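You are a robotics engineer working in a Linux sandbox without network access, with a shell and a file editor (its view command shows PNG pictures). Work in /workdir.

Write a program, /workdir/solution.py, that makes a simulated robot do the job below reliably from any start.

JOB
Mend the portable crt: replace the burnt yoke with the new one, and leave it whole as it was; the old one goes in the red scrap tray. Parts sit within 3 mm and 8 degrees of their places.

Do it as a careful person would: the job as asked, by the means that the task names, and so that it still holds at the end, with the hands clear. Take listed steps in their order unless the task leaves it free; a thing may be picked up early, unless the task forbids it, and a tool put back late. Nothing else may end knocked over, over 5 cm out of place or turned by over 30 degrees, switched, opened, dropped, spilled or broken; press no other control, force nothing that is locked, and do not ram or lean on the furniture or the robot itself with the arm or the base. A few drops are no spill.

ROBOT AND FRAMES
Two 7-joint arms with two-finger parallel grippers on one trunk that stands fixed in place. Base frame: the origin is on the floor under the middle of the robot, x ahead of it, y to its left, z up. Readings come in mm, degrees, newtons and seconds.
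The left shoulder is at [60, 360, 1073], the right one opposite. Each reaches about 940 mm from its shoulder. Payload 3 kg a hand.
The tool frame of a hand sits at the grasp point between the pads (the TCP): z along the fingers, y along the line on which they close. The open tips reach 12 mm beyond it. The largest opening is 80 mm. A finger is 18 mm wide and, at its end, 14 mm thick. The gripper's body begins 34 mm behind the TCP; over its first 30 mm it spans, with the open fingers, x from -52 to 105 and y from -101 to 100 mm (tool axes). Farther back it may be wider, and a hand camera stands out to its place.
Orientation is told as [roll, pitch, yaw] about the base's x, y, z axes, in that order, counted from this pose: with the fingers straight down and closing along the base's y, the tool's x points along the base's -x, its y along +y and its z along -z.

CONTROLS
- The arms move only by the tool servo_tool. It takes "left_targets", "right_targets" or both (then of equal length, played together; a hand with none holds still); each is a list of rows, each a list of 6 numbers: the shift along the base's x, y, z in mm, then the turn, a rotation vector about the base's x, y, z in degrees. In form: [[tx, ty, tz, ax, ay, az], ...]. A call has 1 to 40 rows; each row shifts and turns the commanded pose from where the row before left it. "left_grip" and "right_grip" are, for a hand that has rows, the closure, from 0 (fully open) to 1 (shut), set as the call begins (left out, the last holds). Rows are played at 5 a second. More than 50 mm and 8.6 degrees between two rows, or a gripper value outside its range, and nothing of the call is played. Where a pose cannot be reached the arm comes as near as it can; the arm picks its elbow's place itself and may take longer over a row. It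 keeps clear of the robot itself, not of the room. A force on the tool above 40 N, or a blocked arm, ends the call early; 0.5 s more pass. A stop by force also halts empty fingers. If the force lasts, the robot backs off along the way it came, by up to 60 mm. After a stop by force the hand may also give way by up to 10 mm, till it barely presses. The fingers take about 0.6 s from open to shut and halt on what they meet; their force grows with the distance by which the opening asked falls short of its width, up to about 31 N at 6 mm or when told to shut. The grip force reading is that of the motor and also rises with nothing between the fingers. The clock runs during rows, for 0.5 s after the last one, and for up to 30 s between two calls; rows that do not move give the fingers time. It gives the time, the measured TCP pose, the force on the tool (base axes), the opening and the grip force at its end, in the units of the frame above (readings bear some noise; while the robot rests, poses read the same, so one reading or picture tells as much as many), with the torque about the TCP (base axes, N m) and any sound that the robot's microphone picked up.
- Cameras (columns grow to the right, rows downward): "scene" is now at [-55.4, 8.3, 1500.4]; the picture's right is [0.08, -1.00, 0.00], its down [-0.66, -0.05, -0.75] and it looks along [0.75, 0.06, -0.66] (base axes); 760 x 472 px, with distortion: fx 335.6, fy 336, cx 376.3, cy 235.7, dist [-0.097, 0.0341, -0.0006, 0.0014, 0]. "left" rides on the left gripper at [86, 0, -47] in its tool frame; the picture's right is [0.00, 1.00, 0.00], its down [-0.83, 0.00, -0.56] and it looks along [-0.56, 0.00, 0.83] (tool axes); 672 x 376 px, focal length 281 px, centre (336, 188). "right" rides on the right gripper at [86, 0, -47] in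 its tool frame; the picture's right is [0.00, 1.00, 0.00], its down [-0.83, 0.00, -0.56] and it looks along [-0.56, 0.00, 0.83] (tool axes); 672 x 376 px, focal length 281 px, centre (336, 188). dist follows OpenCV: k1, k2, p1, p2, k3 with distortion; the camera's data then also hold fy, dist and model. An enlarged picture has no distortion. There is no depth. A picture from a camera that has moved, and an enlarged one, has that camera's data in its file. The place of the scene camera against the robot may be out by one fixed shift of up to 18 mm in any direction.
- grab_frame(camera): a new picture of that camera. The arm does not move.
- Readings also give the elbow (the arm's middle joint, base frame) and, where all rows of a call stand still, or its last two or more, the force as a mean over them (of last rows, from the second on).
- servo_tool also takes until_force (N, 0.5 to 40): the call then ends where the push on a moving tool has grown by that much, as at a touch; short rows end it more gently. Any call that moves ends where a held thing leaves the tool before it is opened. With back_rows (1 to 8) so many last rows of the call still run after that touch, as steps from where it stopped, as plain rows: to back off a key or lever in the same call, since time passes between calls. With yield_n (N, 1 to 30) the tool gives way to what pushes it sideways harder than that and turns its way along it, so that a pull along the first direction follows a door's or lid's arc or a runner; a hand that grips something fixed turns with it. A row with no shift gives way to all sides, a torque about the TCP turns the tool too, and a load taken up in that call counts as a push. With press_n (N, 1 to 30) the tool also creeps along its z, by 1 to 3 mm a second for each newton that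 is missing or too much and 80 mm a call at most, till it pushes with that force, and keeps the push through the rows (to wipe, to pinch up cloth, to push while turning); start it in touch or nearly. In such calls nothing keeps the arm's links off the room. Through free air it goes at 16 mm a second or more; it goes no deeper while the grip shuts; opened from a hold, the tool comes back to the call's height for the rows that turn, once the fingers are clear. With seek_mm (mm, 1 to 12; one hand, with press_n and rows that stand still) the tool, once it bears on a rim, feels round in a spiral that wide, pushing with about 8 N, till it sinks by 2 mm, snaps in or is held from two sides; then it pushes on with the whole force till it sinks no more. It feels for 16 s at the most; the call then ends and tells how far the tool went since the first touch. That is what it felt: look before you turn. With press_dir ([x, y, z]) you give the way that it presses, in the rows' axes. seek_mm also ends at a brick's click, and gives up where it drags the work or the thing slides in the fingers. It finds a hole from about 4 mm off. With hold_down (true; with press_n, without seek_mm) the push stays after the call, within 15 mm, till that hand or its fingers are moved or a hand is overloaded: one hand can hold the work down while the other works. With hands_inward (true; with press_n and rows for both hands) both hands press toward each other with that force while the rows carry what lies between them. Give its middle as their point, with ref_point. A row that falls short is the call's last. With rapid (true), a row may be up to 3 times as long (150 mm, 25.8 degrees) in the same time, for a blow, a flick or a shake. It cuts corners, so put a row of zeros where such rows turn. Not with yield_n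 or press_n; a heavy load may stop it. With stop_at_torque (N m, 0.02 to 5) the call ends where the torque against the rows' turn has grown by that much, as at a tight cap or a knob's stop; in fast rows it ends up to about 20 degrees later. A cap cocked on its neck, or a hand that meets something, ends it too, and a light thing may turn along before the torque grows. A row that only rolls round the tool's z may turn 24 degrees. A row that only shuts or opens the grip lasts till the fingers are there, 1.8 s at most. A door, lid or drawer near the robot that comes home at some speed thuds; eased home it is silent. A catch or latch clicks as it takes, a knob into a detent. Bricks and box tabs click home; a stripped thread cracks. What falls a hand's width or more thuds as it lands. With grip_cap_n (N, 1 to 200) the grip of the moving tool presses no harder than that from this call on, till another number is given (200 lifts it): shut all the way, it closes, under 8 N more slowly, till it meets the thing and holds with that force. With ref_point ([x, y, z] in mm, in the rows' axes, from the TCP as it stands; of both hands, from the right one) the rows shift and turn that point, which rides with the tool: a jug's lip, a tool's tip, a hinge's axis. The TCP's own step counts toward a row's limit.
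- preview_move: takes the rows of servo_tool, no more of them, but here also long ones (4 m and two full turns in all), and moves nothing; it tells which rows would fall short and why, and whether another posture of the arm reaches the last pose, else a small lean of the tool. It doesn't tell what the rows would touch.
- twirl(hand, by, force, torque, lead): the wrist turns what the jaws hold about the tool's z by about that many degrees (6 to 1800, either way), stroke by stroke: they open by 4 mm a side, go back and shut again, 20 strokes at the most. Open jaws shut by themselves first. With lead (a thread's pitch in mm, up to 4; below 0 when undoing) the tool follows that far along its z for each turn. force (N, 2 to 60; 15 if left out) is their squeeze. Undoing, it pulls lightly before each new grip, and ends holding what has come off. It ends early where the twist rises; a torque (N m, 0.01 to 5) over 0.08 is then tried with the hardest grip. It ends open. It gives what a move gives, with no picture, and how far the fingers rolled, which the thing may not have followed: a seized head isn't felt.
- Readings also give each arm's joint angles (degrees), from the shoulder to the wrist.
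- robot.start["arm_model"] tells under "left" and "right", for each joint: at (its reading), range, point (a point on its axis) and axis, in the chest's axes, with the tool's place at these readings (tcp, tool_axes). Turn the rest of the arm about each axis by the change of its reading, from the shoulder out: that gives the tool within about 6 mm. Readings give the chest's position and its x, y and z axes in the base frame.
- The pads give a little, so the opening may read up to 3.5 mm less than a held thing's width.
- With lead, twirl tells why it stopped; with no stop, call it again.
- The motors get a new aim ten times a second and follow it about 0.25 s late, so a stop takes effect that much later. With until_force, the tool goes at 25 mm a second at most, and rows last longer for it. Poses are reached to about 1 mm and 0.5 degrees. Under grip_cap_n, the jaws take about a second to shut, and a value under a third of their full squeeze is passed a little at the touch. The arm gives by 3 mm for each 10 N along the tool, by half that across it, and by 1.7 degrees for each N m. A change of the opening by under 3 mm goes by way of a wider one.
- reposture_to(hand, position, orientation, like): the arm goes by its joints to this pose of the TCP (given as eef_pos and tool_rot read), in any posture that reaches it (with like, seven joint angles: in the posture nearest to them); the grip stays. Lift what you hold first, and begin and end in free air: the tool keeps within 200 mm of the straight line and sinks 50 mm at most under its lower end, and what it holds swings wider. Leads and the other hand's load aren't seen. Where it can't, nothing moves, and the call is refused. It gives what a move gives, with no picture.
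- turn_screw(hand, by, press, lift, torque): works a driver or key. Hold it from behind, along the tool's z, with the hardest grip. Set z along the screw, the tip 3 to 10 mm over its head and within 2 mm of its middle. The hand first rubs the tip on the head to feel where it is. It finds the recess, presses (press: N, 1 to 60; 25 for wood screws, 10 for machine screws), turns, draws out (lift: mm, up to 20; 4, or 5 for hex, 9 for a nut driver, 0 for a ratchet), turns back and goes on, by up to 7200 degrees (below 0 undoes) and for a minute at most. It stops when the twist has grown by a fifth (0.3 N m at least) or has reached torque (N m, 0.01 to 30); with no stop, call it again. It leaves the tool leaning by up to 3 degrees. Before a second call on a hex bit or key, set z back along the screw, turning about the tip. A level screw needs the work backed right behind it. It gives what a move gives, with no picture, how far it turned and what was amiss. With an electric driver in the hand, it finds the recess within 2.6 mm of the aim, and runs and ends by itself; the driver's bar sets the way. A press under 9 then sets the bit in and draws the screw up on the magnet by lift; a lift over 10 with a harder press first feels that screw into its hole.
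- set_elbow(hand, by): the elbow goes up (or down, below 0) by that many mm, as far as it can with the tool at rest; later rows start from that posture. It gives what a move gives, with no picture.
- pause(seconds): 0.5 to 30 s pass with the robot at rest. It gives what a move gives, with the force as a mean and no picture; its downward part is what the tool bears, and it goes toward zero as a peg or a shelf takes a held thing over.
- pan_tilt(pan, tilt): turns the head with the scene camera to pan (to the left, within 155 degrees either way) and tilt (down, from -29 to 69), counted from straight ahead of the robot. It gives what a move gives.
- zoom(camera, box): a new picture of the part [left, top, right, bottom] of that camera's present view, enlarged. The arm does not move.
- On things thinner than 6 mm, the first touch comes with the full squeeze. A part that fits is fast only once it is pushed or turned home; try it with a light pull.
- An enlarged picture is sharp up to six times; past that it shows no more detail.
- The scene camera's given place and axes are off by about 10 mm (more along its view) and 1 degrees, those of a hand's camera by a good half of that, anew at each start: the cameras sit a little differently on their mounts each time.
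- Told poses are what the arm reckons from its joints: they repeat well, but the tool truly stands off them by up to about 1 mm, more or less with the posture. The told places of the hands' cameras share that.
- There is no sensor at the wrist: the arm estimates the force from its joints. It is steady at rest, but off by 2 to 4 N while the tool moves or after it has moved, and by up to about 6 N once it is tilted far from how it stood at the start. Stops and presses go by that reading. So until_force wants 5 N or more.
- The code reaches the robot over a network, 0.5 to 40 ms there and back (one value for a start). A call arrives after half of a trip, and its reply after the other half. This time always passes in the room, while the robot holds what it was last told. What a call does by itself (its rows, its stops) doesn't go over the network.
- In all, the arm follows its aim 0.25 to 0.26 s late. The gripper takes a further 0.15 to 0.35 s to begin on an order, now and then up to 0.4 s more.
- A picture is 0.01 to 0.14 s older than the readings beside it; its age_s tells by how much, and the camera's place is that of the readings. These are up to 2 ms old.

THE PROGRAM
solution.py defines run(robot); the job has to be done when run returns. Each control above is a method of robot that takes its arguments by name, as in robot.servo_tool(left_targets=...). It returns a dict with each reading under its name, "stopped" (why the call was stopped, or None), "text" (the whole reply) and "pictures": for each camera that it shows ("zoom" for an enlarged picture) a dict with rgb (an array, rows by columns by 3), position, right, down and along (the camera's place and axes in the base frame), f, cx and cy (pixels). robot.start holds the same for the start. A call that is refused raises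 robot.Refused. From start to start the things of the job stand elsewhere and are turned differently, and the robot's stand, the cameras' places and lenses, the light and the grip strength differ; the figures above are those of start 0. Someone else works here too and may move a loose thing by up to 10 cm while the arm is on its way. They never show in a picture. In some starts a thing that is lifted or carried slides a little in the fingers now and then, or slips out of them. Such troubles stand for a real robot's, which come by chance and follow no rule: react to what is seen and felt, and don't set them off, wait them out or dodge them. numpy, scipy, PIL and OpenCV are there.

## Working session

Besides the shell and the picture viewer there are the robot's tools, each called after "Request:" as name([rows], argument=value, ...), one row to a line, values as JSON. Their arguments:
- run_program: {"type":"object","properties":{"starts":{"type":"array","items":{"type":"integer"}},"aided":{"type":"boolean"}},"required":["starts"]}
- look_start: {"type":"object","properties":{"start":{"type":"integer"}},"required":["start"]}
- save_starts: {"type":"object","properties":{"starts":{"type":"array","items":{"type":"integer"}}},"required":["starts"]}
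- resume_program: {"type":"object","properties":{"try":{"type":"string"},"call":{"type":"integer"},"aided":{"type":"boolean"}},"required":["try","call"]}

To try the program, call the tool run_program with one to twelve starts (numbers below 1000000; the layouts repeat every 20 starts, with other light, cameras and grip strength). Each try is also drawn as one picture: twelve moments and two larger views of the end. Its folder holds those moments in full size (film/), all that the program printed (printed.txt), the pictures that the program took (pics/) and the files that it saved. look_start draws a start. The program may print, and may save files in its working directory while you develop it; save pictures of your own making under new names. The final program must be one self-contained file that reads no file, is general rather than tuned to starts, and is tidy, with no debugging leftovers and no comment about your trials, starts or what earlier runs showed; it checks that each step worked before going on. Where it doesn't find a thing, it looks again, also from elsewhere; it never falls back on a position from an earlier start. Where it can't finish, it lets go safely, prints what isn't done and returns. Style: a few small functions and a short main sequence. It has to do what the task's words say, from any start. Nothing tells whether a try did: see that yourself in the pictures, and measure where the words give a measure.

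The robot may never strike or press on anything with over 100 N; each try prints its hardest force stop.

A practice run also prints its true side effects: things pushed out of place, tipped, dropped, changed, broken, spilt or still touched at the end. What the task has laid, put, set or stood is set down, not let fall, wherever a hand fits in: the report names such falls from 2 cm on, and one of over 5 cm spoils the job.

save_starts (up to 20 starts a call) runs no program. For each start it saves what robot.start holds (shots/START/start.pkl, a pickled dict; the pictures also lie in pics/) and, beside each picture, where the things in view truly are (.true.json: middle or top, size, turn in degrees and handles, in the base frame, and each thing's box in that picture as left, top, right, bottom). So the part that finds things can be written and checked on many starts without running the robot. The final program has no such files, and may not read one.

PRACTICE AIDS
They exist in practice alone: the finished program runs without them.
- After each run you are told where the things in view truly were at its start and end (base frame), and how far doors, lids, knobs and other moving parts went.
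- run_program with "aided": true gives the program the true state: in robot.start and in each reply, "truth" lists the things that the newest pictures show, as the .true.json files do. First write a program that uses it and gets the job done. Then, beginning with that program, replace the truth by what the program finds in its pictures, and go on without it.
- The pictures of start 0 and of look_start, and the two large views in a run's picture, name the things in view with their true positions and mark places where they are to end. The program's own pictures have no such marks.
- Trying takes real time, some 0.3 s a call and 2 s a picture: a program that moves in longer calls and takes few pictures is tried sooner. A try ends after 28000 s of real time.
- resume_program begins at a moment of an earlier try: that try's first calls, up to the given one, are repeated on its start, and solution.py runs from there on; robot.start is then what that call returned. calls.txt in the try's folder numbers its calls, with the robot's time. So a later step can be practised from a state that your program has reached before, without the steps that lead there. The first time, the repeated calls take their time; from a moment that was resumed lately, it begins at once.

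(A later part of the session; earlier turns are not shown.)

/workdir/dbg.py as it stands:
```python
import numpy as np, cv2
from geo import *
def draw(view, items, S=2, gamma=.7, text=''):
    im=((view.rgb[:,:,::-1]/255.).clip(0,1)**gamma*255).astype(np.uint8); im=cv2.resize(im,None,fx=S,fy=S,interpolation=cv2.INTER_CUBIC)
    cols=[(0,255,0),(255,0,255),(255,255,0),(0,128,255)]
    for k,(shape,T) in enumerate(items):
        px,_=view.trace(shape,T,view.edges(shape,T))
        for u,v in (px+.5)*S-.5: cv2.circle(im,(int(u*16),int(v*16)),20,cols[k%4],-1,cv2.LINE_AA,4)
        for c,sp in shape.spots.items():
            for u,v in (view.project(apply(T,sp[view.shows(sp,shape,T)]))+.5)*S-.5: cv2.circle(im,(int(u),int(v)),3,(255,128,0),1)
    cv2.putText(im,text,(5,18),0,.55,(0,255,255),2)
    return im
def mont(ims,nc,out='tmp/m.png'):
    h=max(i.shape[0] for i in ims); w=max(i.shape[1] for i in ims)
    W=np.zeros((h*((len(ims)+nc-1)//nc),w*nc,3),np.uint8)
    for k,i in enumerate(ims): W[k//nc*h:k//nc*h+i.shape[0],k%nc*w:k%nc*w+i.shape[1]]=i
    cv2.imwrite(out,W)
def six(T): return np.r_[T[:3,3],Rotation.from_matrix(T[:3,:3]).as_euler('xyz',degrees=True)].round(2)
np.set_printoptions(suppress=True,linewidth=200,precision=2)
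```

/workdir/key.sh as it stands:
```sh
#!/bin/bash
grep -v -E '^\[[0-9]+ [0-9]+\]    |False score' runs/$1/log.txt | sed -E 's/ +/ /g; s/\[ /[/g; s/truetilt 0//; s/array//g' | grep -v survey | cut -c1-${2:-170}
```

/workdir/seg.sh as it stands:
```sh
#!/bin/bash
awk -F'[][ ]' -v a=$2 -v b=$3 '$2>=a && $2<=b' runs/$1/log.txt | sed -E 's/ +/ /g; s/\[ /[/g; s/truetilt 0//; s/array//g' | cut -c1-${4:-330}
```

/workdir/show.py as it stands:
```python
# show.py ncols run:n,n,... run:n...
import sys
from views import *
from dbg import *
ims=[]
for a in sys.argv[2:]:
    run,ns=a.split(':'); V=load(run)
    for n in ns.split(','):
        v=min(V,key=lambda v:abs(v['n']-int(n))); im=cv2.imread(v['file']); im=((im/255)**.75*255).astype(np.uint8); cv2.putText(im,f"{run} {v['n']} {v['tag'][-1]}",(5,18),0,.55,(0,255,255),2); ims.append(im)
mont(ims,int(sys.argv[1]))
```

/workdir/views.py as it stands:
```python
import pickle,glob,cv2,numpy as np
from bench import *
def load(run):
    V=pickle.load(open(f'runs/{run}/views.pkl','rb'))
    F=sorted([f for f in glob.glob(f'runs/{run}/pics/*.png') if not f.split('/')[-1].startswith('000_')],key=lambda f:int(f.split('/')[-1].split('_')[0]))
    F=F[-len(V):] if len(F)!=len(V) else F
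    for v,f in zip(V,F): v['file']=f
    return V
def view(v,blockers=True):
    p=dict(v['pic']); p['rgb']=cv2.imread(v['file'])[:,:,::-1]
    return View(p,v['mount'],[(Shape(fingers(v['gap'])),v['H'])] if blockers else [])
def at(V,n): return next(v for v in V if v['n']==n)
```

Request:
run_program(starts=[3,7,11,14,0], aided=true)

```text
start 3: the program ran to its end; ended at 756 s after 240 calls; force stops 0; side effects: none; picture: runs/021_start3/film.png
truly, at the start (base frame, mm): new yoke middle [609.0, 205.0, 772.0], turned -157.0 degrees; yoke wedge middle [607.0, -106.0, 853.0], turned -120.0 degrees; yoke wedge middle [705.0, -50.0, 853.0], turned 0.0 degrees; yoke wedge middle [607.0, 6.0, 853.0], turned 120.0 degrees; yellow magnet ring middle [636.0, -50.0, 927.0], turned -90.0 degrees; purple magnet ring middle [636.0, -50.0, 937.0], turned -90.0 degrees; white magnet ring middle [636.0, -50.0, 947.0], turned -90.0 degrees; neck clamp middle [640.0, -56.0, 917.0], turned -90.0 degrees; socket board middle [640.0, -50.0, 979.0], turned -90.0 degrees; burnt yoke middle [640.0, -50.0, 884.0], turned -90.0 degrees; scrap top [704.0, -349.0, 744.0], turned -60.0 degrees; portable tube middle [640.0, -50.0, 862.0], turned -90.0 degrees
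truly, at the end (base frame, mm): new yoke middle [609.0, 205.0, 772.0], turned -157.0 degrees; yoke wedge middle [607.0, -106.0, 853.0], turned -120.0 degrees; yoke wedge middle [705.0, -50.0, 853.0], turned 0.0 degrees; yoke wedge middle [607.0, 6.0, 853.0], turned 120.0 degrees; yellow magnet ring middle [636.0, -50.0, 927.0], turned -90.0 degrees; purple magnet ring middle [636.0, -50.0, 937.0], turned -90.0 degrees; white magnet ring middle [636.0, -50.0, 947.0], turned -90.0 degrees; neck clamp middle [640.0, -56.0, 917.0], turned -90.0 degrees; socket board middle [540.0, 332.0, 754.0], turned 174.0 degrees; burnt yoke middle [640.0, -50.0, 884.0], turned -90.0 degrees; scrap top [704.0, -349.0, 744.0], turned -60.0 degrees
[57] Trying again: the socket board slipped (thrown).
[129] Trying again: there is no way to right the socket board.
[138] Trying again: there is no way to right the socket board.
[147] Trying again: there is no way to right the socket board.
[156] Trying again: there is no way to right the socket board.
[165] Trying again: there is no way to right the socket board.
[174] Trying again: there is no way to right the socket board.
[183] Trying again: there is no way to right the socket board.
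[192] Trying again: there is no way to right the socket board.
[201] Trying again: there is no way to right the socket board.
[210] Trying again: there is no way to right the socket board.
[219] Trying again: there is no way to right the socket board.
[228] Trying again: there is no way to right the socket board.
[237] Trying again: there is no way to right the socket board.
[238] Stopped: the socket board could not be put in its place. Not done: socket board; new yoke.
real 988 cpu 276

start 7: the program ran to its end; ended at 577 s after 195 calls; force stops 0; side effects: none; picture: runs/021_start7/film.png
truly, at the start (base frame, mm): new yoke middle [657.0, 343.0, 773.0], turned 148.0 degrees; yoke wedge middle [607.0, -6.0, 853.0], turned -120.0 degrees; yoke wedge middle [705.0, 50.0, 853.0], turned 0.0 degrees; yoke wedge middle [607.0, 106.0, 853.0], turned 120.0 degrees; yellow magnet ring middle [636.0, 50.0, 927.0], turned -90.0 degrees; purple magnet ring middle [636.0, 50.0, 937.0], turned -90.0 degrees; white magnet ring middle [636.0, 50.0, 947.0], turned -90.0 degrees; neck clamp middle [640.0, 44.0, 917.0], turned -90.0 degrees; socket board middle [640.0, 50.0, 979.0], turned -90.0 degrees; burnt yoke middle [640.0, 50.0, 884.0], turned -90.0 degrees; scrap top [625.0, -265.0, 744.0], turned -71.0 degrees
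truly, at the end (base frame, mm): new yoke middle [657.0, 343.0, 773.0], turned 148.0 degrees; yoke wedge middle [607.0, -7.0, 853.0], turned -120.0 degrees; yoke wedge middle [705.0, 50.0, 853.0], turned 0.0 degrees; yoke wedge middle [607.0, 106.0, 853.0], turned 120.0 degrees; yellow magnet ring middle [636.0, 50.0, 927.0], turned -90.0 degrees; purple magnet ring middle [636.0, 50.0, 937.0], turned -90.0 degrees; white magnet ring middle [636.0, 50.0, 947.0], turned -90.0 degrees; neck clamp middle [640.0, 44.0, 917.0], turned -90.0 degrees; socket board middle [761.0, 276.0, 754.0], turned 2.0 degrees; burnt yoke middle [640.0, 50.0, 884.0], turned -90.0 degrees; scrap top [625.0, -265.0, 744.0], turned -71.0 degrees
[55] Trying again: the socket board slipped (thrown).
[66] Trying again: there is no way to right the socket board.
[75] Trying again: there is no way to right the socket board.
[84] Trying again: there is no way to right the socket board.
[93] Trying again: there is no way to right the socket board.
[102] Trying again: there is no way to right the socket board.
[111] Trying again: there is no way to right the socket board.
[120] Trying again: there is no way to right the socket board.
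[129] Trying again: there is no way to right the socket board.
[138] Trying again: there is no way to right the socket board.
[147] Trying again: there is no way to right the socket board.
[156] Trying again: there is no way to right the socket board.
[165] Trying again: there is no way to right the socket board.
[174] Trying again: there is no way to right the socket board.
[183] Trying again: there is no way to right the socket board.
[192] Trying again: there is no way to right the socket board.
[193] Stopped: the socket board could not be put in its place. Not done: socket board; new yoke.
real 639 cpu 138

start 11: the program ran to its end; ended at 1272 s after 415 calls; force stops 0; side effects: none; picture: runs/021_start11/film.png
truly, at the start (base frame, mm): new yoke middle [744.0, 358.0, 771.0], turned 64.0 degrees; yoke wedge middle [657.0, -56.0, 853.0], turned -120.0 degrees; yoke wedge middle [755.0, 0.0, 853.0], turned 0.0 degrees; yoke wedge middle [657.0, 56.0, 853.0], turned 120.0 degrees; yellow magnet ring middle [686.0, 0.0, 927.0], turned -90.0 degrees; purple magnet ring middle [686.0, 0.0, 937.0], turned -90.0 degrees; white magnet ring middle [686.0, 0.0, 947.0], turned -90.0 degrees; neck clamp middle [690.0, -6.0, 917.0], turned -90.0 degrees; socket board middle [690.0, 0.0, 979.0], turned -90.0 degrees; burnt yoke middle [690.0, 0.0, 884.0], turned -90.0 degrees; scrap top [725.0, -327.0, 744.0], turned -53.0 degrees
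truly, at the end (base frame, mm): new yoke middle [654.0, 481.0, 767.0], turned -38.0 degrees; yoke wedge middle [657.0, -57.0, 853.0], turned -120.0 degrees; yoke wedge middle [755.0, 0.0, 853.0], turned 0.0 degrees; yoke wedge middle [657.0, 56.0, 853.0], turned 120.0 degrees; yellow magnet ring middle [686.0, 0.0, 927.0], turned -90.0 degrees; purple magnet ring middle [686.0, 0.0, 937.0], turned -90.0 degrees; white magnet ring middle [686.0, 0.0, 947.0], turned -90.0 degrees; neck clamp middle [690.0, -6.0, 917.0], turned -90.0 degrees; socket board middle [555.0, 399.0, 754.0], turned -33.0 degrees; burnt yoke middle [690.0, 0.0, 884.0], turned -90.0 degrees; scrap top [725.0, -327.0, 744.0], turned -53.0 degrees
[80] Trying again: the new yoke slipped (thrown).
[131] Trying again: the new yoke slipped (thrown).
[157] Trying again: the new yoke slipped (thrown).
[207] Trying again: the new yoke slipped (thrown).
[282] Trying again: the socket board slipped (thrown).
[328] Trying again: no throw.
[361] Trying again: the socket board slipped (thrown).
[413] The yoke is replaced and the tube is whole again.
real 2113 cpu 1054

start 14: the program ran to its end; ended at 566 s after 221 calls; force stops 0; side effects: none; picture: runs/021_start14/film.png
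truly, at the start (base frame, mm): new yoke middle [700.0, 283.0, 773.0], turned 33.0 degrees; yoke wedge middle [657.0, -6.0, 853.0], turned -120.0 degrees; yoke wedge middle [755.0, 50.0, 853.0], turned 0.0 degrees; yoke wedge middle [657.0, 106.0, 853.0], turned 120.0 degrees; yellow magnet ring middle [686.0, 50.0, 927.0], turned -90.0 degrees; purple magnet ring middle [686.0, 50.0, 937.0], turned -90.0 degrees; white magnet ring middle [686.0, 50.0, 947.0], turned -90.0 degrees; neck clamp middle [690.0, 44.0, 917.0], turned -90.0 degrees; socket board middle [690.0, 50.0, 979.0], turned -90.0 degrees; burnt yoke middle [690.0, 50.0, 884.0], turned -90.0 degrees; scrap top [729.0, -234.0, 744.0], turned -102.0 degrees
truly, at the end (base frame, mm): new yoke middle [652.0, 481.0, 767.0], turned 118.0 degrees; yoke wedge middle [657.0, -6.0, 853.0], turned -120.0 degrees; yoke wedge middle [755.0, 50.0, 853.0], turned 0.0 degrees; yoke wedge middle [657.0, 106.0, 853.0], turned 120.0 degrees; yellow magnet ring middle [686.0, 50.0, 927.0], turned -90.0 degrees; purple magnet ring middle [686.0, 50.0, 937.0], turned -90.0 degrees; white magnet ring middle [686.0, 50.0, 947.0], turned -90.0 degrees; neck clamp middle [690.0, 44.0, 917.0], turned -90.0 degrees; socket board middle [690.0, 50.0, 979.0], turned -90.0 degrees; burnt yoke middle [690.0, 50.0, 884.0], turned -90.0 degrees; scrap top [729.0, -234.0, 744.0], turned -102.0 degrees
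[81] Trying again: the new yoke slipped (thrown).
[135] Trying again: the new yoke slipped (thrown).
[188] Trying again: the new yoke slipped (thrown).
[191] Trying again: the left hand was held up: out of reach.
[194] Trying again: the left hand was held up: out of reach.
[197] Trying again: the left hand was held up: out of reach.
[200] Trying again: the left hand was held up: out of reach.
[203] Trying again: the left hand was held up: out of reach.
[206] Trying again: the left hand was held up: out of reach.
[209] Trying again: the left hand was held up: out of reach.
[212] Trying again: the left hand was held up: out of reach.
[215] Trying again: the left hand was held up: out of reach.
[218] Trying again: the left hand was held up: out of reach.
[219] Stopped: the new yoke could not be put in its place. Not done: new yoke; socket board.
real 1000 cpu 348

start 0: the program ran to its end; ended at 1261 s after 334 calls; force stops 0; side effects: none; picture: runs/021_start0/film.png
truly, at the start (base frame, mm): new yoke middle [737.0, 272.0, 772.0], turned -34.0 degrees; yoke wedge middle [707.0, -156.0, 853.0], turned -120.0 degrees; yoke wedge middle [805.0, -100.0, 853.0], turned 0.0 degrees; yoke wedge middle [707.0, -44.0, 853.0], turned 120.0 degrees; yellow magnet ring middle [736.0, -100.0, 927.0], turned -90.0 degrees; purple magnet ring middle [736.0, -100.0, 937.0], turned -90.0 degrees; white magnet ring middle [736.0, -100.0, 947.0], turned -90.0 degrees; neck clamp middle [740.0, -106.0, 917.0], turned -90.0 degrees; socket board middle [740.0, -100.0, 979.0], turned -90.0 degrees; burnt yoke middle [740.0, -100.0, 884.0], turned -90.0 degrees; scrap top [791.0, -376.0, 744.0], turned -92.0 degrees
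truly, at the end (base frame, mm): new yoke middle [644.0, 420.0, 767.0], turned -29.0 degrees; yoke wedge middle [707.0, -156.0, 853.0], turned -120.0 degrees; yoke wedge middle [805.0, -100.0, 853.0], turned 0.0 degrees; yoke wedge middle [707.0, -44.0, 853.0], turned 120.0 degrees; yellow magnet ring middle [736.0, -100.0, 927.0], turned -90.0 degrees; purple magnet ring middle [736.0, -100.0, 937.0], turned -90.0 degrees; white magnet ring middle [736.0, -100.0, 947.0], turned -90.0 degrees; neck clamp middle [740.0, -106.0, 917.0], turned -90.0 degrees; socket board middle [867.0, 375.0, 754.0], turned -176.0 degrees; burnt yoke middle [740.0, -100.0, 884.0], turned -90.0 degrees; scrap top [791.0, -376.0, 744.0], turned -92.0 degrees
[54] Trying again: the new yoke slipped (thrown).
[107] Trying again: the new yoke slipped (thrown).
[131] Trying again: the new yoke slipped (thrown).
[207] Trying again: the new yoke slipped (thrown).
[282] Trying again: the socket board slipped (thrown).
[332] Stopped: the socket board is nowhere to be seen. Not done: socket board.
real 2267 cpu 1235
```

```bash
cd /workdir
for r in 3 7 11 0; do echo "# $r"; ./key.sh 021_start$r 150 | grep -E "tip|truetilt|slipped|no way|Stopped" | awk '{if(/see/){if($1!=p&&l)print l; if($1!=p||$8>b){b=$8;l=$0}} else {if(l)print l; l=""; print}; p=$1}' | sed 's/\[[0-9., ]*\] \[/[/2; s/ERR.*truetilt/tt/' | head -$([ $r = 3 -o $r = 7 ] && echo 9 || echo 30) | grep -v "see new yoke"; done; ./seg.sh 021_start14 184 194 330; ./seg.sh 021_start7 63 66 300;  ./seg.sh 021_start3 100 129 200 | grep -v " see "
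```

```text
# 3
[57 166] !!! Trying again: the socket board slipped (thrown).
[85 289] !!! tip socket board 178
[92 309] see socket board True score 1.12 [0.73, 0.0, 1.0] [646.5 436.6 770. 180. 1.2 86.5] tt 180
[94 342] see socket board True score 0.93 [1.0, 0.0, 1.0] [646.9 436.4 769.3 -179.6 -0.1 86.6] tt 180
[102 362] see socket board True score 0.94 [1.0, 0.0, 1.0] [646.7 436.2 769.5 -179.8 -0.2 86.6] tt 180
[112 377] !!! tip socket board 179
[129 461] !!! Trying again: there is no way to right the socket board.
# 7
[55 181] !!! Trying again: the socket board slipped (thrown).
[64 202] see socket board True score 0.99 [0.67, 0.0, 1.0] [761.4 276.7 769.5 178.6 2.5 91.4] tt 180
[66 239] see socket board True score 0.91 [0.0, 0.0, 1.0] [761.5 275.7 769.3 -179.8 -0.1 -178. ] tt 180
[66 239] !!! Trying again: there is no way to right the socket board.
[75 264] see socket board True score 0.91 [0.0, 0.0, 1.0] [761.4 275.9 769.7 179.8 0. 2.1] tt 180
[75 264] !!! Trying again: there is no way to right the socket board.
[84 285] see socket board True score 0.89 [1.0, 0.0, 1.0] [761.3 277. 769.3 179.8 0.2 92. ] tt 180
[84 285] !!! Trying again: there is no way to right the socket board.
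[93 311] see socket board True score 0.90 [0.0, 0.0, 1.0] [761.3 275.8 769.4 180. -0.3 -88. ] tt 180
# 11
[80 217] !!! Trying again: the new yoke slipped (thrown).
[100 302] !!! tip new yoke 118
[131 412] !!! Trying again: the new yoke slipped (thrown).
[152 485] !!! tip new yoke 118
[157 493] !!! Trying again: the new yoke slipped (thrown).
[176 563] !!! tip new yoke 118
[207 671] !!! Trying again: the new yoke slipped (thrown).
[227 745] !!! tip new yoke 117
[282 904] !!! Trying again: the socket board slipped (thrown).
[361 1115] !!! Trying again: the socket board slipped (thrown).
# 0
[54 162] !!! Trying again: the new yoke slipped (thrown).
[75 253] !!! tip new yoke 118
[107 362] !!! Trying again: the new yoke slipped (thrown).
[126 436] !!! tip new yoke 118
[131 444] !!! Trying again: the new yoke slipped (thrown).
[150 514] !!! tip new yoke 118
[207 692] !!! Trying again: the new yoke slipped (thrown).
[226 765] !!! tip new yoke 118
[282 927] !!! Trying again: the socket board slipped (thrown).
[185 527] throw/travel l 31 [634. 450.1 830. ] [0 -52 49] e [-0.5 -0.1 -0. ] g 53.4 F [-2.4 -0.2 -2.4] q [47 53 -37 125 72 -22 2]
[186 528] mount/throw l 4 [634.7 450. 816.6] [0 -52 49] e [0.2 -0.2 0.6] g 53.4 F [0. -0.9 0. ] q [47 55 -37 125 69 -22 6]
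[187 530] throw/set_gap l 4 [634.6 450. 816.6] [0 -52 49] e g 80.0 F [-0.6 -0.2 -1. ] q [47 55 -37 125 69 -22 6]
[188 532] mount/throw l 8 [603.1 413.9 853.4] [0 -52 49] e [-0.4 -0.3 0. ] g 80.0 F [-1.7 0.8 -0.4] q [62 53 -45 129 87 -18 -6]
[188 532] !!! Trying again: the new yoke slipped (thrown).
[189 533] bring/lift l 2 [603. 414.1 863.2] [0 -52 49] e [-0.1 0.2 -0.2] g 80.0 F [-1.6 0. 0.8] q [62 52 -45 128 94 -17 -14]
[190 535] withdraw/travel l 14 [532.3 407.9 1022.7] [0 -28 26] e [82.1 7.9 -130.1] g 80.0 F [-2. 0.1 -0.8] q [20 3 -17 122 156 -32 -132] left hand out of reach, approached as far as the arm can: row 7 (row 7: joint 6 at its end (1 is at the shoulder); short by 27.0 mm and 6.0 degrees)
[191 536] overlook/travel l 24 [532.4 408.1 1025.7] [0 -28 26] e [-98.1 57.9 -135.2] g 80.0 F [-0.7 -0.3 0.2] q [20 3 -17 122 156 -33 -132] left hand out of reach, approached as far as the arm can: row 1 (row 1: joint 6 at its end (1 is at the shoulder); short by 5.0 mm and 0.0 degrees)
[191 536] !!! Trying again: the left hand was held up: out of reach.
[192 538] bring/lift l 2 [532.4 408. 1033.9] [0 -29 27] e [0. -0.1 -1.8] g 80.0 F [-0.7 0.2 0.4] q [66 4 -65 121 164 -33 -140]
[193 539] withdraw/travel l 9 [532.3 408.1 1033.8] [0 -29 27] e [82.1 8.1 -119. ] g 80.0 F [-1.3 0.2 0.8] q [66 4 -65 121 164 -33 -140] left hand out of reach, approached as far as the arm can: row 1 (row 1: joint 5, 6 at its end (1 is at the shoulder); short by 21.0 mm and 1.0 degrees)
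[194 540] overlook/travel l 24 [531.5 408.9 1038.9] [-1 -29 27] e [-99. 58.7 -122. ] g 80.0 F [-1.1 0.8 0.8] q [74 4 -74 121 164 -33 -140] left hand out of reach, approached as far as the arm can: row 2 (row 2: joint 5, 6 at its end (1 is at the shoulder); short by 10.0 mm and 7.0 degrees)
[194 540] !!! Trying again: the left hand was held up: out of reach.
[63 202] overlook/travel l 8 [588.5 284.1 1060.2] [0 34 -103] e [0. 0.2 -0.4] g 80.0 F [0.1 -0.8 1.4] q [8 0 10 122 -38 66 -67]
[64 202] see socket board False score 0.72 [0.67, 0.0, 0.0] [758.9 277.2 745.2 1.2 -1.9 92.7] ERR [-2.1 1.2 5.7] yaw -179.3 truetilt 180
[64 202] see socket board False score 0.67 [0.0, 0.0, 0.0] [419.5 493. 740.3 0.7 -0.9 -179.3] ERR [-341.5 217. 0.8] yaw -91.3 truetilt 180
[64 202] see socket board False score 0.55 [0.0, 1.0, 0.0] [559.2 163.3 741.5 1.3 1.9 89.7] ERR [-201.8 -112.7 2. ] yaw 177.7 truetilt 180
[64 202] see socket board True score 0.60 [0.0, 0.67, 0.0] [711.6 160.3 739.4 -5.2 7.3 91.3] ERR [-49.4 -115.7 -0.1] yaw 179.3 truetilt 180
[64 202] see socket board False score 0.51 [0.0, 0.0, 0.0] [627.9 403.1 745.1 0.2 8.1 -79.9] ERR [-133.1 127.1 5.6] yaw 8.1 truetilt 180
[64 202] see socket board True score 0.59 [0.0, 1.0, 0.0] [621.4 162.1 742.8 5.5 0.1 179.7] ERR [-139.6 -113.9 3.3] yaw -92.3 truetilt 180
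[64 202] see socket board True score 0.71 [0.0, 1.0, 0.0] [613.7 179.4 755.7 -1.6 -21.4 90.8] ERR [-147.3 -96.6 16.2] yaw 178.8 truetilt 180
[64 202] see socket board False score 0.66 [0.0, 0.0, 0.0] [748. 274.7 741.5 -4.6 25.6 -2.6] ERR [-13. -1.3 2. ] yaw 85.4 truetilt 180
[64 202] see socket board True score 0.58 [0.0, 1.0, 0.0] [696.8 165.6 748.3 35.7 5.1 79.3] ERR [-64.2 -110.4 8.8] yaw 167.3 truetilt 180
[64 202] see socket board False score 0.65 [0.0, 0.0, 0.0] [428.8 107.3 747.3 42.6 2. -157.3] ERR [-332.2 -168.7 7.8] yaw -69.3 truetilt 180
[64 202] see socket board False score 0.67 [0.42, 0.0, 0.0] [760. 270.4 744. -1.2 19.8 84.5] ERR [-1. -5.6 4.5] yaw 172.5 truetilt 180
[64 202] see socket board True score 0.55 [0.0, 1.0, 0.0] [559.1 161.2 746.9 -8.3 37.7 -98. ] ERR [-201.9 -114.8 7.4] yaw -10.0 truetilt 180
[64 202] see socket board True score 0.76 [0.55, 0.0, 0.98] [762.7 272.4 765.9 173.7 -31.6 105. ] ERR [1.7 -3.6 26.4] yaw -167.0 truetilt 180
[64 202] see socket board False score 0.69 [0.0, 0.0, 0.25] [628.9 395.6 770.2 152.8 2. -170.4] ERR [-132.1 119.6 30.7] yaw -82.4 truetilt 180
[64 202] see socket board True score 0.56 [0.0, 0.0, 1.0] [427.3 304.1 769.9 179.2 30.3 0.4] ERR [-333.7 28.1 30.4] yaw 88.4 truetilt 180
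[64 202] see socket board True score 0.67 [0.0, 0.0, 1.0] [416.5 221.3 770.3 -171. 25.5 29.6] ERR [-344.5 -54.7 30.8] yaw 117.6 truetilt 180
[64 202] see socket board False score 0.52 [0.0, 0.0, 1.0] [420.6 279.3 770.3 149.4 0.3 13.1] ERR [-340.4 3.3 30.8] yaw 101.1 truetilt 180
[64 202] see socket board True score 0.63 [0.0, 0.0, 1.0] [419.3 430.3 769.4 -149.2 2.4 -12.3] ERR [-341.7 154.3 29.9] yaw 75.7 truetilt 180
[64 202] see socket board True score 0.99 [0.67, 0.0, 1.0] [761.4 276.7 769.5 178.6 2.5 91.4] ERR [0.4 0.7 30. ] yaw 179.4 truetilt 180
[64 202] see socket board False score 0.54 [0.0, 0.0, 1.0] [412.3 217.2 768.9 -178.3 2.8 13.8] ERR [-348.7 -58.8 29.4] yaw 101.8 truetilt 180
[64 202] see socket board False score 0.18 [0.0, 0.0, 1.0] [594.3 364. 768.3 178.8 -0.9 -115.7] ERR [-166.7 88. 28.8] yaw -27.7 truetilt 180
[64 202] see socket board False score 0.31 [0.0, 0.0, 1.0] [674.6 265.3 768.7 178.9 1. 96.5] ERR [-86.4 -10.7 29.2] yaw -175.5 truetilt 180
[64 202] see socket board True score 0.61 [0.0, 0.0, 1.0] [555.5 159.4 768.7 171.3 4.2 91.1] ERR [-205.5 -116.6 29.2] yaw 179.1 truetilt 180
[64 202] see socket board True score 0.99 [0.67, 0.0, 1.0] [761.4 276.7 769.6 178.7 2.4 91.5] ERR [0.4 0.7 30.1] yaw 179.5 truetilt 180
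[65 239] inspect/travel l 34 [760.4 322. 857.4] [0 48 92] e [0.2 0.3 -0.2] g 80.0 F [-0.4 -0.3 2.1] q [-10 48 4 84 50 66 55]
[66 239] see socket board True score 0.91 [0.0, 0.0, 1.0] [761.5 275.7 769.3 -179.8 -0.1 -178. ] ERR [0.5 -0.3 29.8] yaw -90.0 truetilt 180
[66 239] !!! Trying again: there is no way to right the socket board.
[100 358] locate/set_gap l 4 [580.7 249.3 1160.3] [0 34 -107] e g 79.9 F [0.2 -0.6 -0.8] q [10 -4 12 114 -34 77 -74]
[101 362] inspect/travel l 15 [636.9 393.1 857.5] [0 48 -103] e [-0.2 0.3 -0.4] g 79.9 F [0. 0.5 -0.4] q [5 27 2 119 -67 54 -43]
[104 364] lower_onto/set_gap l 4 [636.9 393.2 857.7] [0 48 -103] e g 75.9 F [0.1 0.5 -0.7] q [5 27 2 119 -67 54 -44]
[105 366] lower_onto/travel l 6 [645. 412.7 796.5] [0 47 -94] e [-0.2 0. 0. ] g 75.9 F [1.5 -1. -1. ] q [4 37 1 112 -64 55 -39]
[106 368] bring/lower_onto l 8 [644.8 413.2 763.7] [0 47 -93] e [-0.4 0.5 -0. ] g 75.9 F [0.8 -0.9 -1.7] q [5 42 0 110 -65 54 -36]
[107 369] lower_onto/place l 2 [645.8 412.2 763.7] [0 47 -93] e [0.6 -0.5 -0. ] g 75.9 F [0.5 -0.6 -1.5] q [5 42 0 109 -64 54 -36]
[108 370] lower_onto/place l 2 [644.9 413.2 763.6] [0 47 -93] e [-0.3 0.5 -0.1] g 75.9 F [0.8 -1.7 -1.8] q [5 42 0 110 -65 54 -36]
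[109 372] bring/lower_onto l 6 [645. 412.7 759.4] [0 47 -94] e [-0.2 0. 0.7] g 75.9 F [0.1 -0.3 -0.2] q [5 42 0 109 -65 54 -36]
[110 374] grasp/set_gap l 4 [644.8 412.7 759.4] [0 47 -93] e g 53.1 F [0.3 -0.2 -0.6] q [5 42 0 110 -65 53 -36]
[111 376] bring/lift l 7 [645.4 412.5 766.5] [0 47 -93] e [0.6 -0.2 -0.9] g 53.1 F [-0.4 0.9 -2.8] q [5 41 0 110 -65 54 -36]
[112 377] bring/lift l 2 [644.4 412.8 770.1] [0 47 -93] e [-0.4 0.1 0.7] g 53.1 F [0.6 0.2 -2.9] q [5 41 0 110 -65 54 -36]
[112 377] !!! tip socket board 179
[114 384] tip_upright/travel l 32 [544.5 355.7 859.6] [0 -52 84] e [-0.2 -0.7 0.5] g 53.1 F [0. 0.4 -1.5] q [91 62 -70 137 14 36 96]
[115 390] tip_upright/tip_upright l 26 [545.1 356.8 809.1] [0 -52 84] e [0.4 0.4 -1. ] g 53.1 F [-0.1 0.6 -1.9] q [86 66 -63 134 16 34 99]
[116 392] tip_upright/set_gap l 4 [545.1 356.8 809.1] [0 -52 84] e g 79.9 F [0. 0.7 -1.8] q [86 66 -63 134 16 34 99]
[117 395] tip_upright/tip_upright l 16 [540.5 310.1 845.9] [0 -52 84] e [0.2 0.4 -0.1] g 79.9 F [0.6 1.1 -3. ] q [93 63 -68 133 15 42 100]
[118 403] overlook/travel l 33 [544.4 349.7 1060.6] [0 34 -96] e [0.1 -0.5 0.6] g 79.9 F [-0.3 -0.1 -0.9] q [130 16 -120 132 -24 60 -75]
[120 436] inspect/travel l 11 [522.3 295.6 855.4] [0 48 -113] e [-0.1 0.2 -0.5] g 79.9 F [0.5 1.1 -1.4] q [142 -30 -119 138 -85 74 -29]
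[122 442] withdraw/travel l 21 [450.1 400. 1153.8] [0 0 0] e [0. 0. 0.9] g 79.9 F [-0.8 0.7 -0.5] q [52 -46 -44 134 -30 83 22]
[123 444] withdraw/relax l 0 [449.9 399.8 1152.5] [0 0 0] e g 79.9 F [-1.7 -0.1 -0.1] q [-8 -30 2 136 1 74 -7]
[124 449] overlook/travel l 20 [580.4 249.9 1160.4] [0 34 -107] e [0.5 0.1 0.4] g 79.9 F [-1. 1.9 -0.8] q [10 -4 13 114 -34 77 -75]
[125 451] survey/set_gap l 4 [580.4 249.9 1160.5] [0 34 -107] e g 0.0 F [-0.6 1.8 -1.1] q [10 -4 13 114 -34 77 -75]
[126 451] survey {'leaflet': ([855.9, -50.2, 740. ])} 208
[127 453] locate/set_gap l 4 [580.4 249.9 1160.5] [0 34 -107] e g 79.5 F [-0.4 1.7 -0.9] q [10 -4 13 114 -34 77 -75]
[128 461] inspect/travel l 34 [544.5 376. 955.8] [0 48 85] e [-0.1 -0.1 -0.1] g 79.5 F [0.5 0.6 -1.1] q [-12 10 -5 127 47 73 41]
[129 461] !!! Trying again: there is no way to right the socket board.
```

```bash
cd /workdir; python3 show.py 2 021_start7:61 021_start3:124 021_start0:288,291
```

```text
(no output)
```

View /workdir/tmp/m.png

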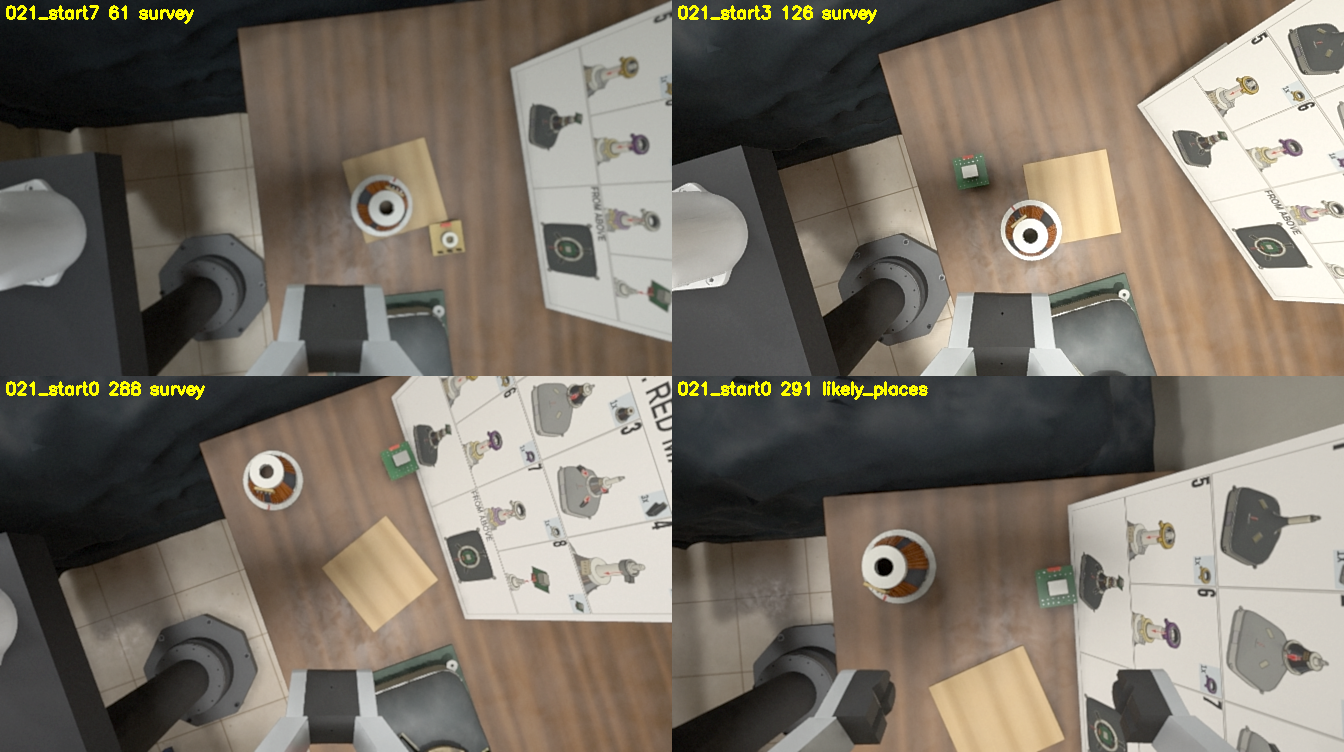

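```bash
cd /workdir; ./seg.sh 021_start3 119 129 130 | grep "True"; echo; ./seg.sh 021_start3 66 90 150 | grep -v False | grep -E "score (0.[6-9]|1)|tip|grasp"; echo; ./seg.sh 021_start0 291 300 170 | grep -v False | grep -v -E "score 0.[0-6]"; python3 show.py 2 021_start3:119,121,129,68
```

```text
[119 403] see socket board True score 0.93 [1.0, 0.75, 0.0] [539.8 332.3 738.1 -0.8 0.9 84.3] ERR [-0.2 0.3 -1.4] yaw 0.3 
[119 403] see socket board True score 0.67 [0.95, 0.75, 0.0] [541.3 349.7 746.6 -2.2 -37.7 86. ] ERR [1.3 17.7 7.1] yaw 2.0 
[119 403] see socket board True score 0.63 [0.0, 0.42, 0.0] [416.1 485.2 748.5 32.2 -11.6 -177.5] ERR [-123.9 153.2 9. ] yaw 98.5 
[119 403] see socket board True score 0.85 [1.0, 0.75, 0.0] [539.6 328. 740.8 -1.6 19.9 84.1] ERR [-0.4 -4. 1.3] yaw 0.1 
[119 403] see socket board True score 0.99 [1.0, 0.0, 0.93] [539.8 336.8 767.9 179.3 15. 84.3] ERR [-0.2 4.8 28.4] yaw 0.3 
[119 403] see socket board True score 0.86 [0.0, 0.0, 1.0] [418.1 364.3 768.4 -155.5 7.7 -3.6] ERR [-121.9 32.3 28.9] yaw -87.6 
[119 403] see socket board True score 0.83 [0.0, 0.0, 1.0] [417.8 424.4 767.9 150.8 8.2 4.5] ERR [-122.2 92.4 28.4] yaw -79.5 
[119 403] see socket board True score 0.77 [0.99, 0.0, 1.0] [539.3 330.5 769.9 -180. -35.4 83.8] ERR [-0.7 -1.5 30.4] yaw -0.2 
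[119 403] see socket board True score 0.90 [1.0, 0.0, 1.0] [539.2 333. 769.8 178.4 0.5 84.4] ERR [-0.8 1. 30.3] yaw 0.4 
[119 403] see socket board True score 0.90 [1.0, 0.0, 1.0] [539.2 332.8 770.4 178.4 -0.5 84.4] ERR [-0.8 0.8 30.9] yaw 0.4 
[119 403] see socket board True score 0.59 [0.0, 0.0, 1.0] [526. 333.9 769.9 -176.7 -0.1 85. ] ERR [-14. 1.9 30.4] yaw 1.0 
[121 436] see socket board True score 0.75 [1.0, 0.0, 1.0] [540. 331.3 770.5 179.9 -3.4 84.2] ERR [0. -0.7 31. ] yaw 0.2 
[129 461] see socket board True score 0.79 [1.0, 0.0, 1.0] [539.5 332.7 769.2 180. 3. 84.3] ERR [-0.5 0.7 29.7] yaw 0.3 

[66 189] see socket board True score 0.87 [0.99, 1.0, 0.0] [502.3 174.9 738. 0.2 -0.5 -80.3] ERR [-0.7 -0.1 -1.5] yaw -0.3 
[66 189] see socket board True score 0.67 [0.0, 0.5, 0.0] [415.2 434.8 739.6 -1. -6.5 179.5] ERR [-87.8 259.8 0.1] yaw -100.5 
[66 189] see socket board True score 0.75 [0.0, 1.0, 0.0] [556.5 61.5 739.4 -1.8 6.5 90.3] ERR [53.5 -113.5 -0.1] yaw 170.3 
[66 189] see socket board True score 0.66 [0.0, 1.0, 0.0] [724.5 59.9 739.9 1.1 4.5 -177.7] ERR [221.5 -115.1 0.4] yaw -97.7 
[66 189] see socket board True score 0.61 [0.0, 1.0, 0.0] [546.5 60.4 749.8 -28.6 -13.4 -89.4] ERR [43.5 -114.6 10.3] yaw -9.4 
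[66 189] see socket board True score 0.72 [0.67, 1.0, 0.0] [514.5 176.8 744.9 28.1 -5.4 -78. ] ERR [11.5 1.8 5.4] yaw 2.0 
[66 189] see socket board True score 0.63 [0.0, 0.99, 0.0] [555.7 83.2 746.9 -3.4 32.8 -92.5] ERR [52.7 -91.8 7.4] yaw -12.5 
[66 189] see socket board True score 0.79 [0.21, 0.0, 1.0] [503.1 174.7 769.7 176.2 30.5 -83.9] ERR [0.1 -0.3 30.2] yaw -3.9 
[66 189] see socket board True score 0.69 [0.0, 0.0, 0.67] [556.4 63.7 770.6 178. 25.5 -91.8] ERR [53.4 -111.3 31.1] yaw -11.8 
[66 189] see socket board True score 0.79 [0.0, 0.0, 1.0] [417. 293.3 767.8 -152.3 3.6 -6.1] ERR [-86. 118.3 28.3] yaw 73.9 
[66 189] see socket board True score 0.88 [0.0, 0.0, 1.0] [418.1 373. 769.5 -152.9 8.4 -3.8] ERR [-84.9 198. 30. ] yaw 76.2 
[66 189] see socket board True score 0.86 [0.98, 0.0, 1.0] [502.6 175.2 769.2 178.9 0.2 -80.5] ERR [-0.4 0.2 29.7] yaw -0.5 
[66 189] see socket board True score 0.75 [0.0, 0.0, 0.5] [555.7 60.6 762.4 -179.8 -1.9 89.7] ERR [52.7 -114.4 22.9] yaw 169.7 
[74 235] see socket board True score 0.78 [1.0, 1.0, 0.0] [499.7 263.3 739.1 -0.8 -0.3 -81. ] ERR [-1.3 0.3 -0.4] yaw 0.0 
[74 235] see socket board True score 0.67 [0.0, 1.0, 0.0] [556.9 62.5 737.2 -1.9 3.9 90.5] ERR [55.9 -200.5 -2.3] yaw 171.5 
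[74 235] see socket board True score 0.67 [0.0, 1.0, 0.0] [680.2 65.7 738.4 -0.4 -0.8 90.5] ERR [179.2 -197.3 -1.1] yaw 171.5 
[74 235] see socket board True score 0.70 [0.0, 0.5, 0.0] [418.8 456.9 739.7 1.8 -1. -179.2] ERR [-82.2 193.9 0.2] yaw -98.2 
[74 235] see socket board True score 0.67 [0.0, 1.0, 0.0] [542.7 70.5 748.9 32.9 7.3 71.9] ERR [41.7 -192.5 9.4] yaw 152.9 
[74 235] see socket board True score 0.70 [0.0, 1.0, 0.0] [695.3 73.7 748.2 -32.8 1.8 111.8] ERR [194.3 -189.3 8.7] yaw -167.2 
[74 235] see socket board True score 0.72 [0.0, 1.0, 0.0] [693.6 73.6 748.2 -31.9 1.7 111.1] ERR [192.6 -189.4 8.7] yaw -167.9 
[74 235] see socket board True score 0.62 [0.0, 0.0, 1.0] [500.3 261.6 767.1 -142.5 4.3 4.7] ERR [-0.7 -1.4 27.6] yaw 85.7 
[74 235] see socket board True score 0.76 [0.0, 0.0, 1.0] [419. 319.6 769.8 -151.2 4.7 -9.4] ERR [-82. 56.6 30.3] yaw 71.6 
[74 235] see socket board True score 0.74 [0.0, 0.0, 1.0] [418.5 377.5 768.7 152.1 5.4 9. ] ERR [-82.5 114.5 29.2] yaw 90.0 
[74 235] see socket board True score 0.77 [0.0, 0.0, 1.0] [419.3 121. 772.1 150.9 6.5 7.8] ERR [-81.7 -142. 32.6] yaw 88.8 
[74 235] see socket board True score 0.80 [1.0, 0.0, 0.81] [500.1 265.8 770.1 178. -8.5 -79.7] ERR [-0.9 2.8 30.6] yaw 1.3 
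[76 268] see socket board True score 0.70 [1.0, 0.0, 1.0] [500.9 262.5 770.3 179.6 1.8 -80.9] ERR [-0.1 -0.5 30.8] yaw 0.1 
[83 286] grasp/set_gap l 4 [497.7 286.1 759.7] [1 46 100] e g 53.1 F [-0.8 2. 0.5] q [-20 29 18 138 77 39 22]
[85 289] !!! tip socket board 178
[87 294] tip_upright/travel l 19 [643.8 456.5 829.4] [0 -52 94] e [-0.2 -0.4 0.3] g 53.1 F [0.8 -1.1 -1.5] q [56 58 -57 114 -6 40 109]
[88 296] tip_upright/tip_upright l 11 [644.2 457.6 809.6] [0 -52 94] e [0.2 0.7 -0.5] g 53.1 F [0.3 -2.3 -1. ] q [58 65 -59 113 2 39 105]
[89 298] tip_upright/set_gap l 4 [644.3 456.9 810. ] [0 -52 94] e g 79.9 F [0.3 -2. -1.2] q [58 65 -59 113 2 39 105]
[90 302] tip_upright/tip_upright l 16 [646.7 410.2 847.2] [0 -52 94] e [-0.7 0.5 0.3] g 79.9 F [1.3 -0.5 -3. ] q [64 61 -61 113 2 46 105]

[291 950] see socket board True score 0.77 [0.93, 1.0, 0.0] [867.3 373.7 737.6 0.2 0.7 93.2] ERR [0.3 -1.3 -1.9] yaw -0.8 
[291 950] see socket board True score 0.77 [0.93, 1.0, 0.0] [867.2 373.8 737.9 0.2 0.5 93.3] ERR [0.2 -1.2 -1.6] yaw -0.7 
[291 950] see socket board True score 0.72 [0.99, 0.0, 0.78] [866.8 377. 769. 179.6 8. 93.2] ERR [-0.2 2. 29.5] yaw -0.8 
[291 950] see socket board True score 0.71 [0.98, 0.0, 0.78] [866.8 377.1 769.3 179.8 8.1 93.2] ERR [-0.2 2.1 29.8] yaw -0.8 
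[292 986] inspect/travel l 33 [775.9 403.7 1034.5] [0 26 51] e [-88.8 -15. 7.9] g 79.4 F [0.7 0.3 0.4] q [-11 60 7 30 12 109 46] left hand out of reach, approached as far
[293 987] inspect/travel l 10 [776.3 403.8 1034.8] [0 26 52] e [-88. -18.1 10. ] g 79.4 F [0.3 -0.7 0.4] q [-11 59 7 32 13 108 47] left hand out of reach, approached as f
[294 992] inspect/travel l 27 [795.6 330.4 1028.2] [0 30 -66] e [-72.1 17.4 1.5] g 79.4 F [-2.8 -1.2 0.8] q [13 62 -10 28 -18 105 -61] left hand out of reach, approached 
[295 995] overlook/travel l 9 [679.4 229.9 1060.2] [0 34 -107] e [-0.3 0. 0. ] g 79.4 F [-1.9 0.1 -0.1] q [32 17 -13 101 -33 68 -73]
[296 995] see socket board True score 0.81 [0.98, 1.0, 0.0] [867.8 374.9 738.9 -0.4 -1.3 93.9] ERR [0.8 -0.1 -0.6] yaw -0.1 
[296 995] see socket board True score 0.74 [0.0, 1.0, 0.0] [657.4 12.7 742.4 1.4 7.5 88.8] ERR [-209.6 -362.3 2.9] yaw -5.2 
[296 995] see socket board True score 0.79 [0.0, 0.0, 1.0] [520.4 269. 768.9 -155.7 10.7 -4.4] ERR [-346.6 -106. 29.4] yaw -98.4 
[296 995] see socket board True score 0.72 [0.0, 0.0, 1.0] [519.1 150.9 769.4 -153.5 5. -8.5] ERR [-347.9 -224.1 29.9] yaw -102.5 
[296 995] see socket board True score 0.70 [0.0, 0.0, 1.0] [519.2 130.3 769.7 150.9 6. 8.3] ERR [-347.8 -244.7 30.2] yaw -85.7 
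[296 995] see socket board True score 0.70 [1.0, 0.0, 1.0] [867.7 373.4 770. -179.3 -4.3 94.5] ERR [0.7 -1.6 30.5] yaw 0.5 
[297 1031] inspect/travel l 35 [776.3 380.1 1034.8] [0 26 48] e [-88.5 -39.7 8.1] g 79.4 F [0.6 0.6 -0.1] q [-5 61 -6 28 23 111 44] left hand out of reach, approached as 
[298 1038] inspect/travel l 31 [496.6 230. 856.9] [0 48 -121] e [-0.5 -0.5 0. ] g 79.4 F [-2. -0.4 0.4] q [28 13 2 141 -70 53 -33]
[300 1047] inspect/travel l 37 [658.8 57.8 830.3] [0 48 88] e [0.5 0.1 -0.1] g 79.4 F [0.4 1.5 1.3] q [7 40 14 104 64 42 54]
```

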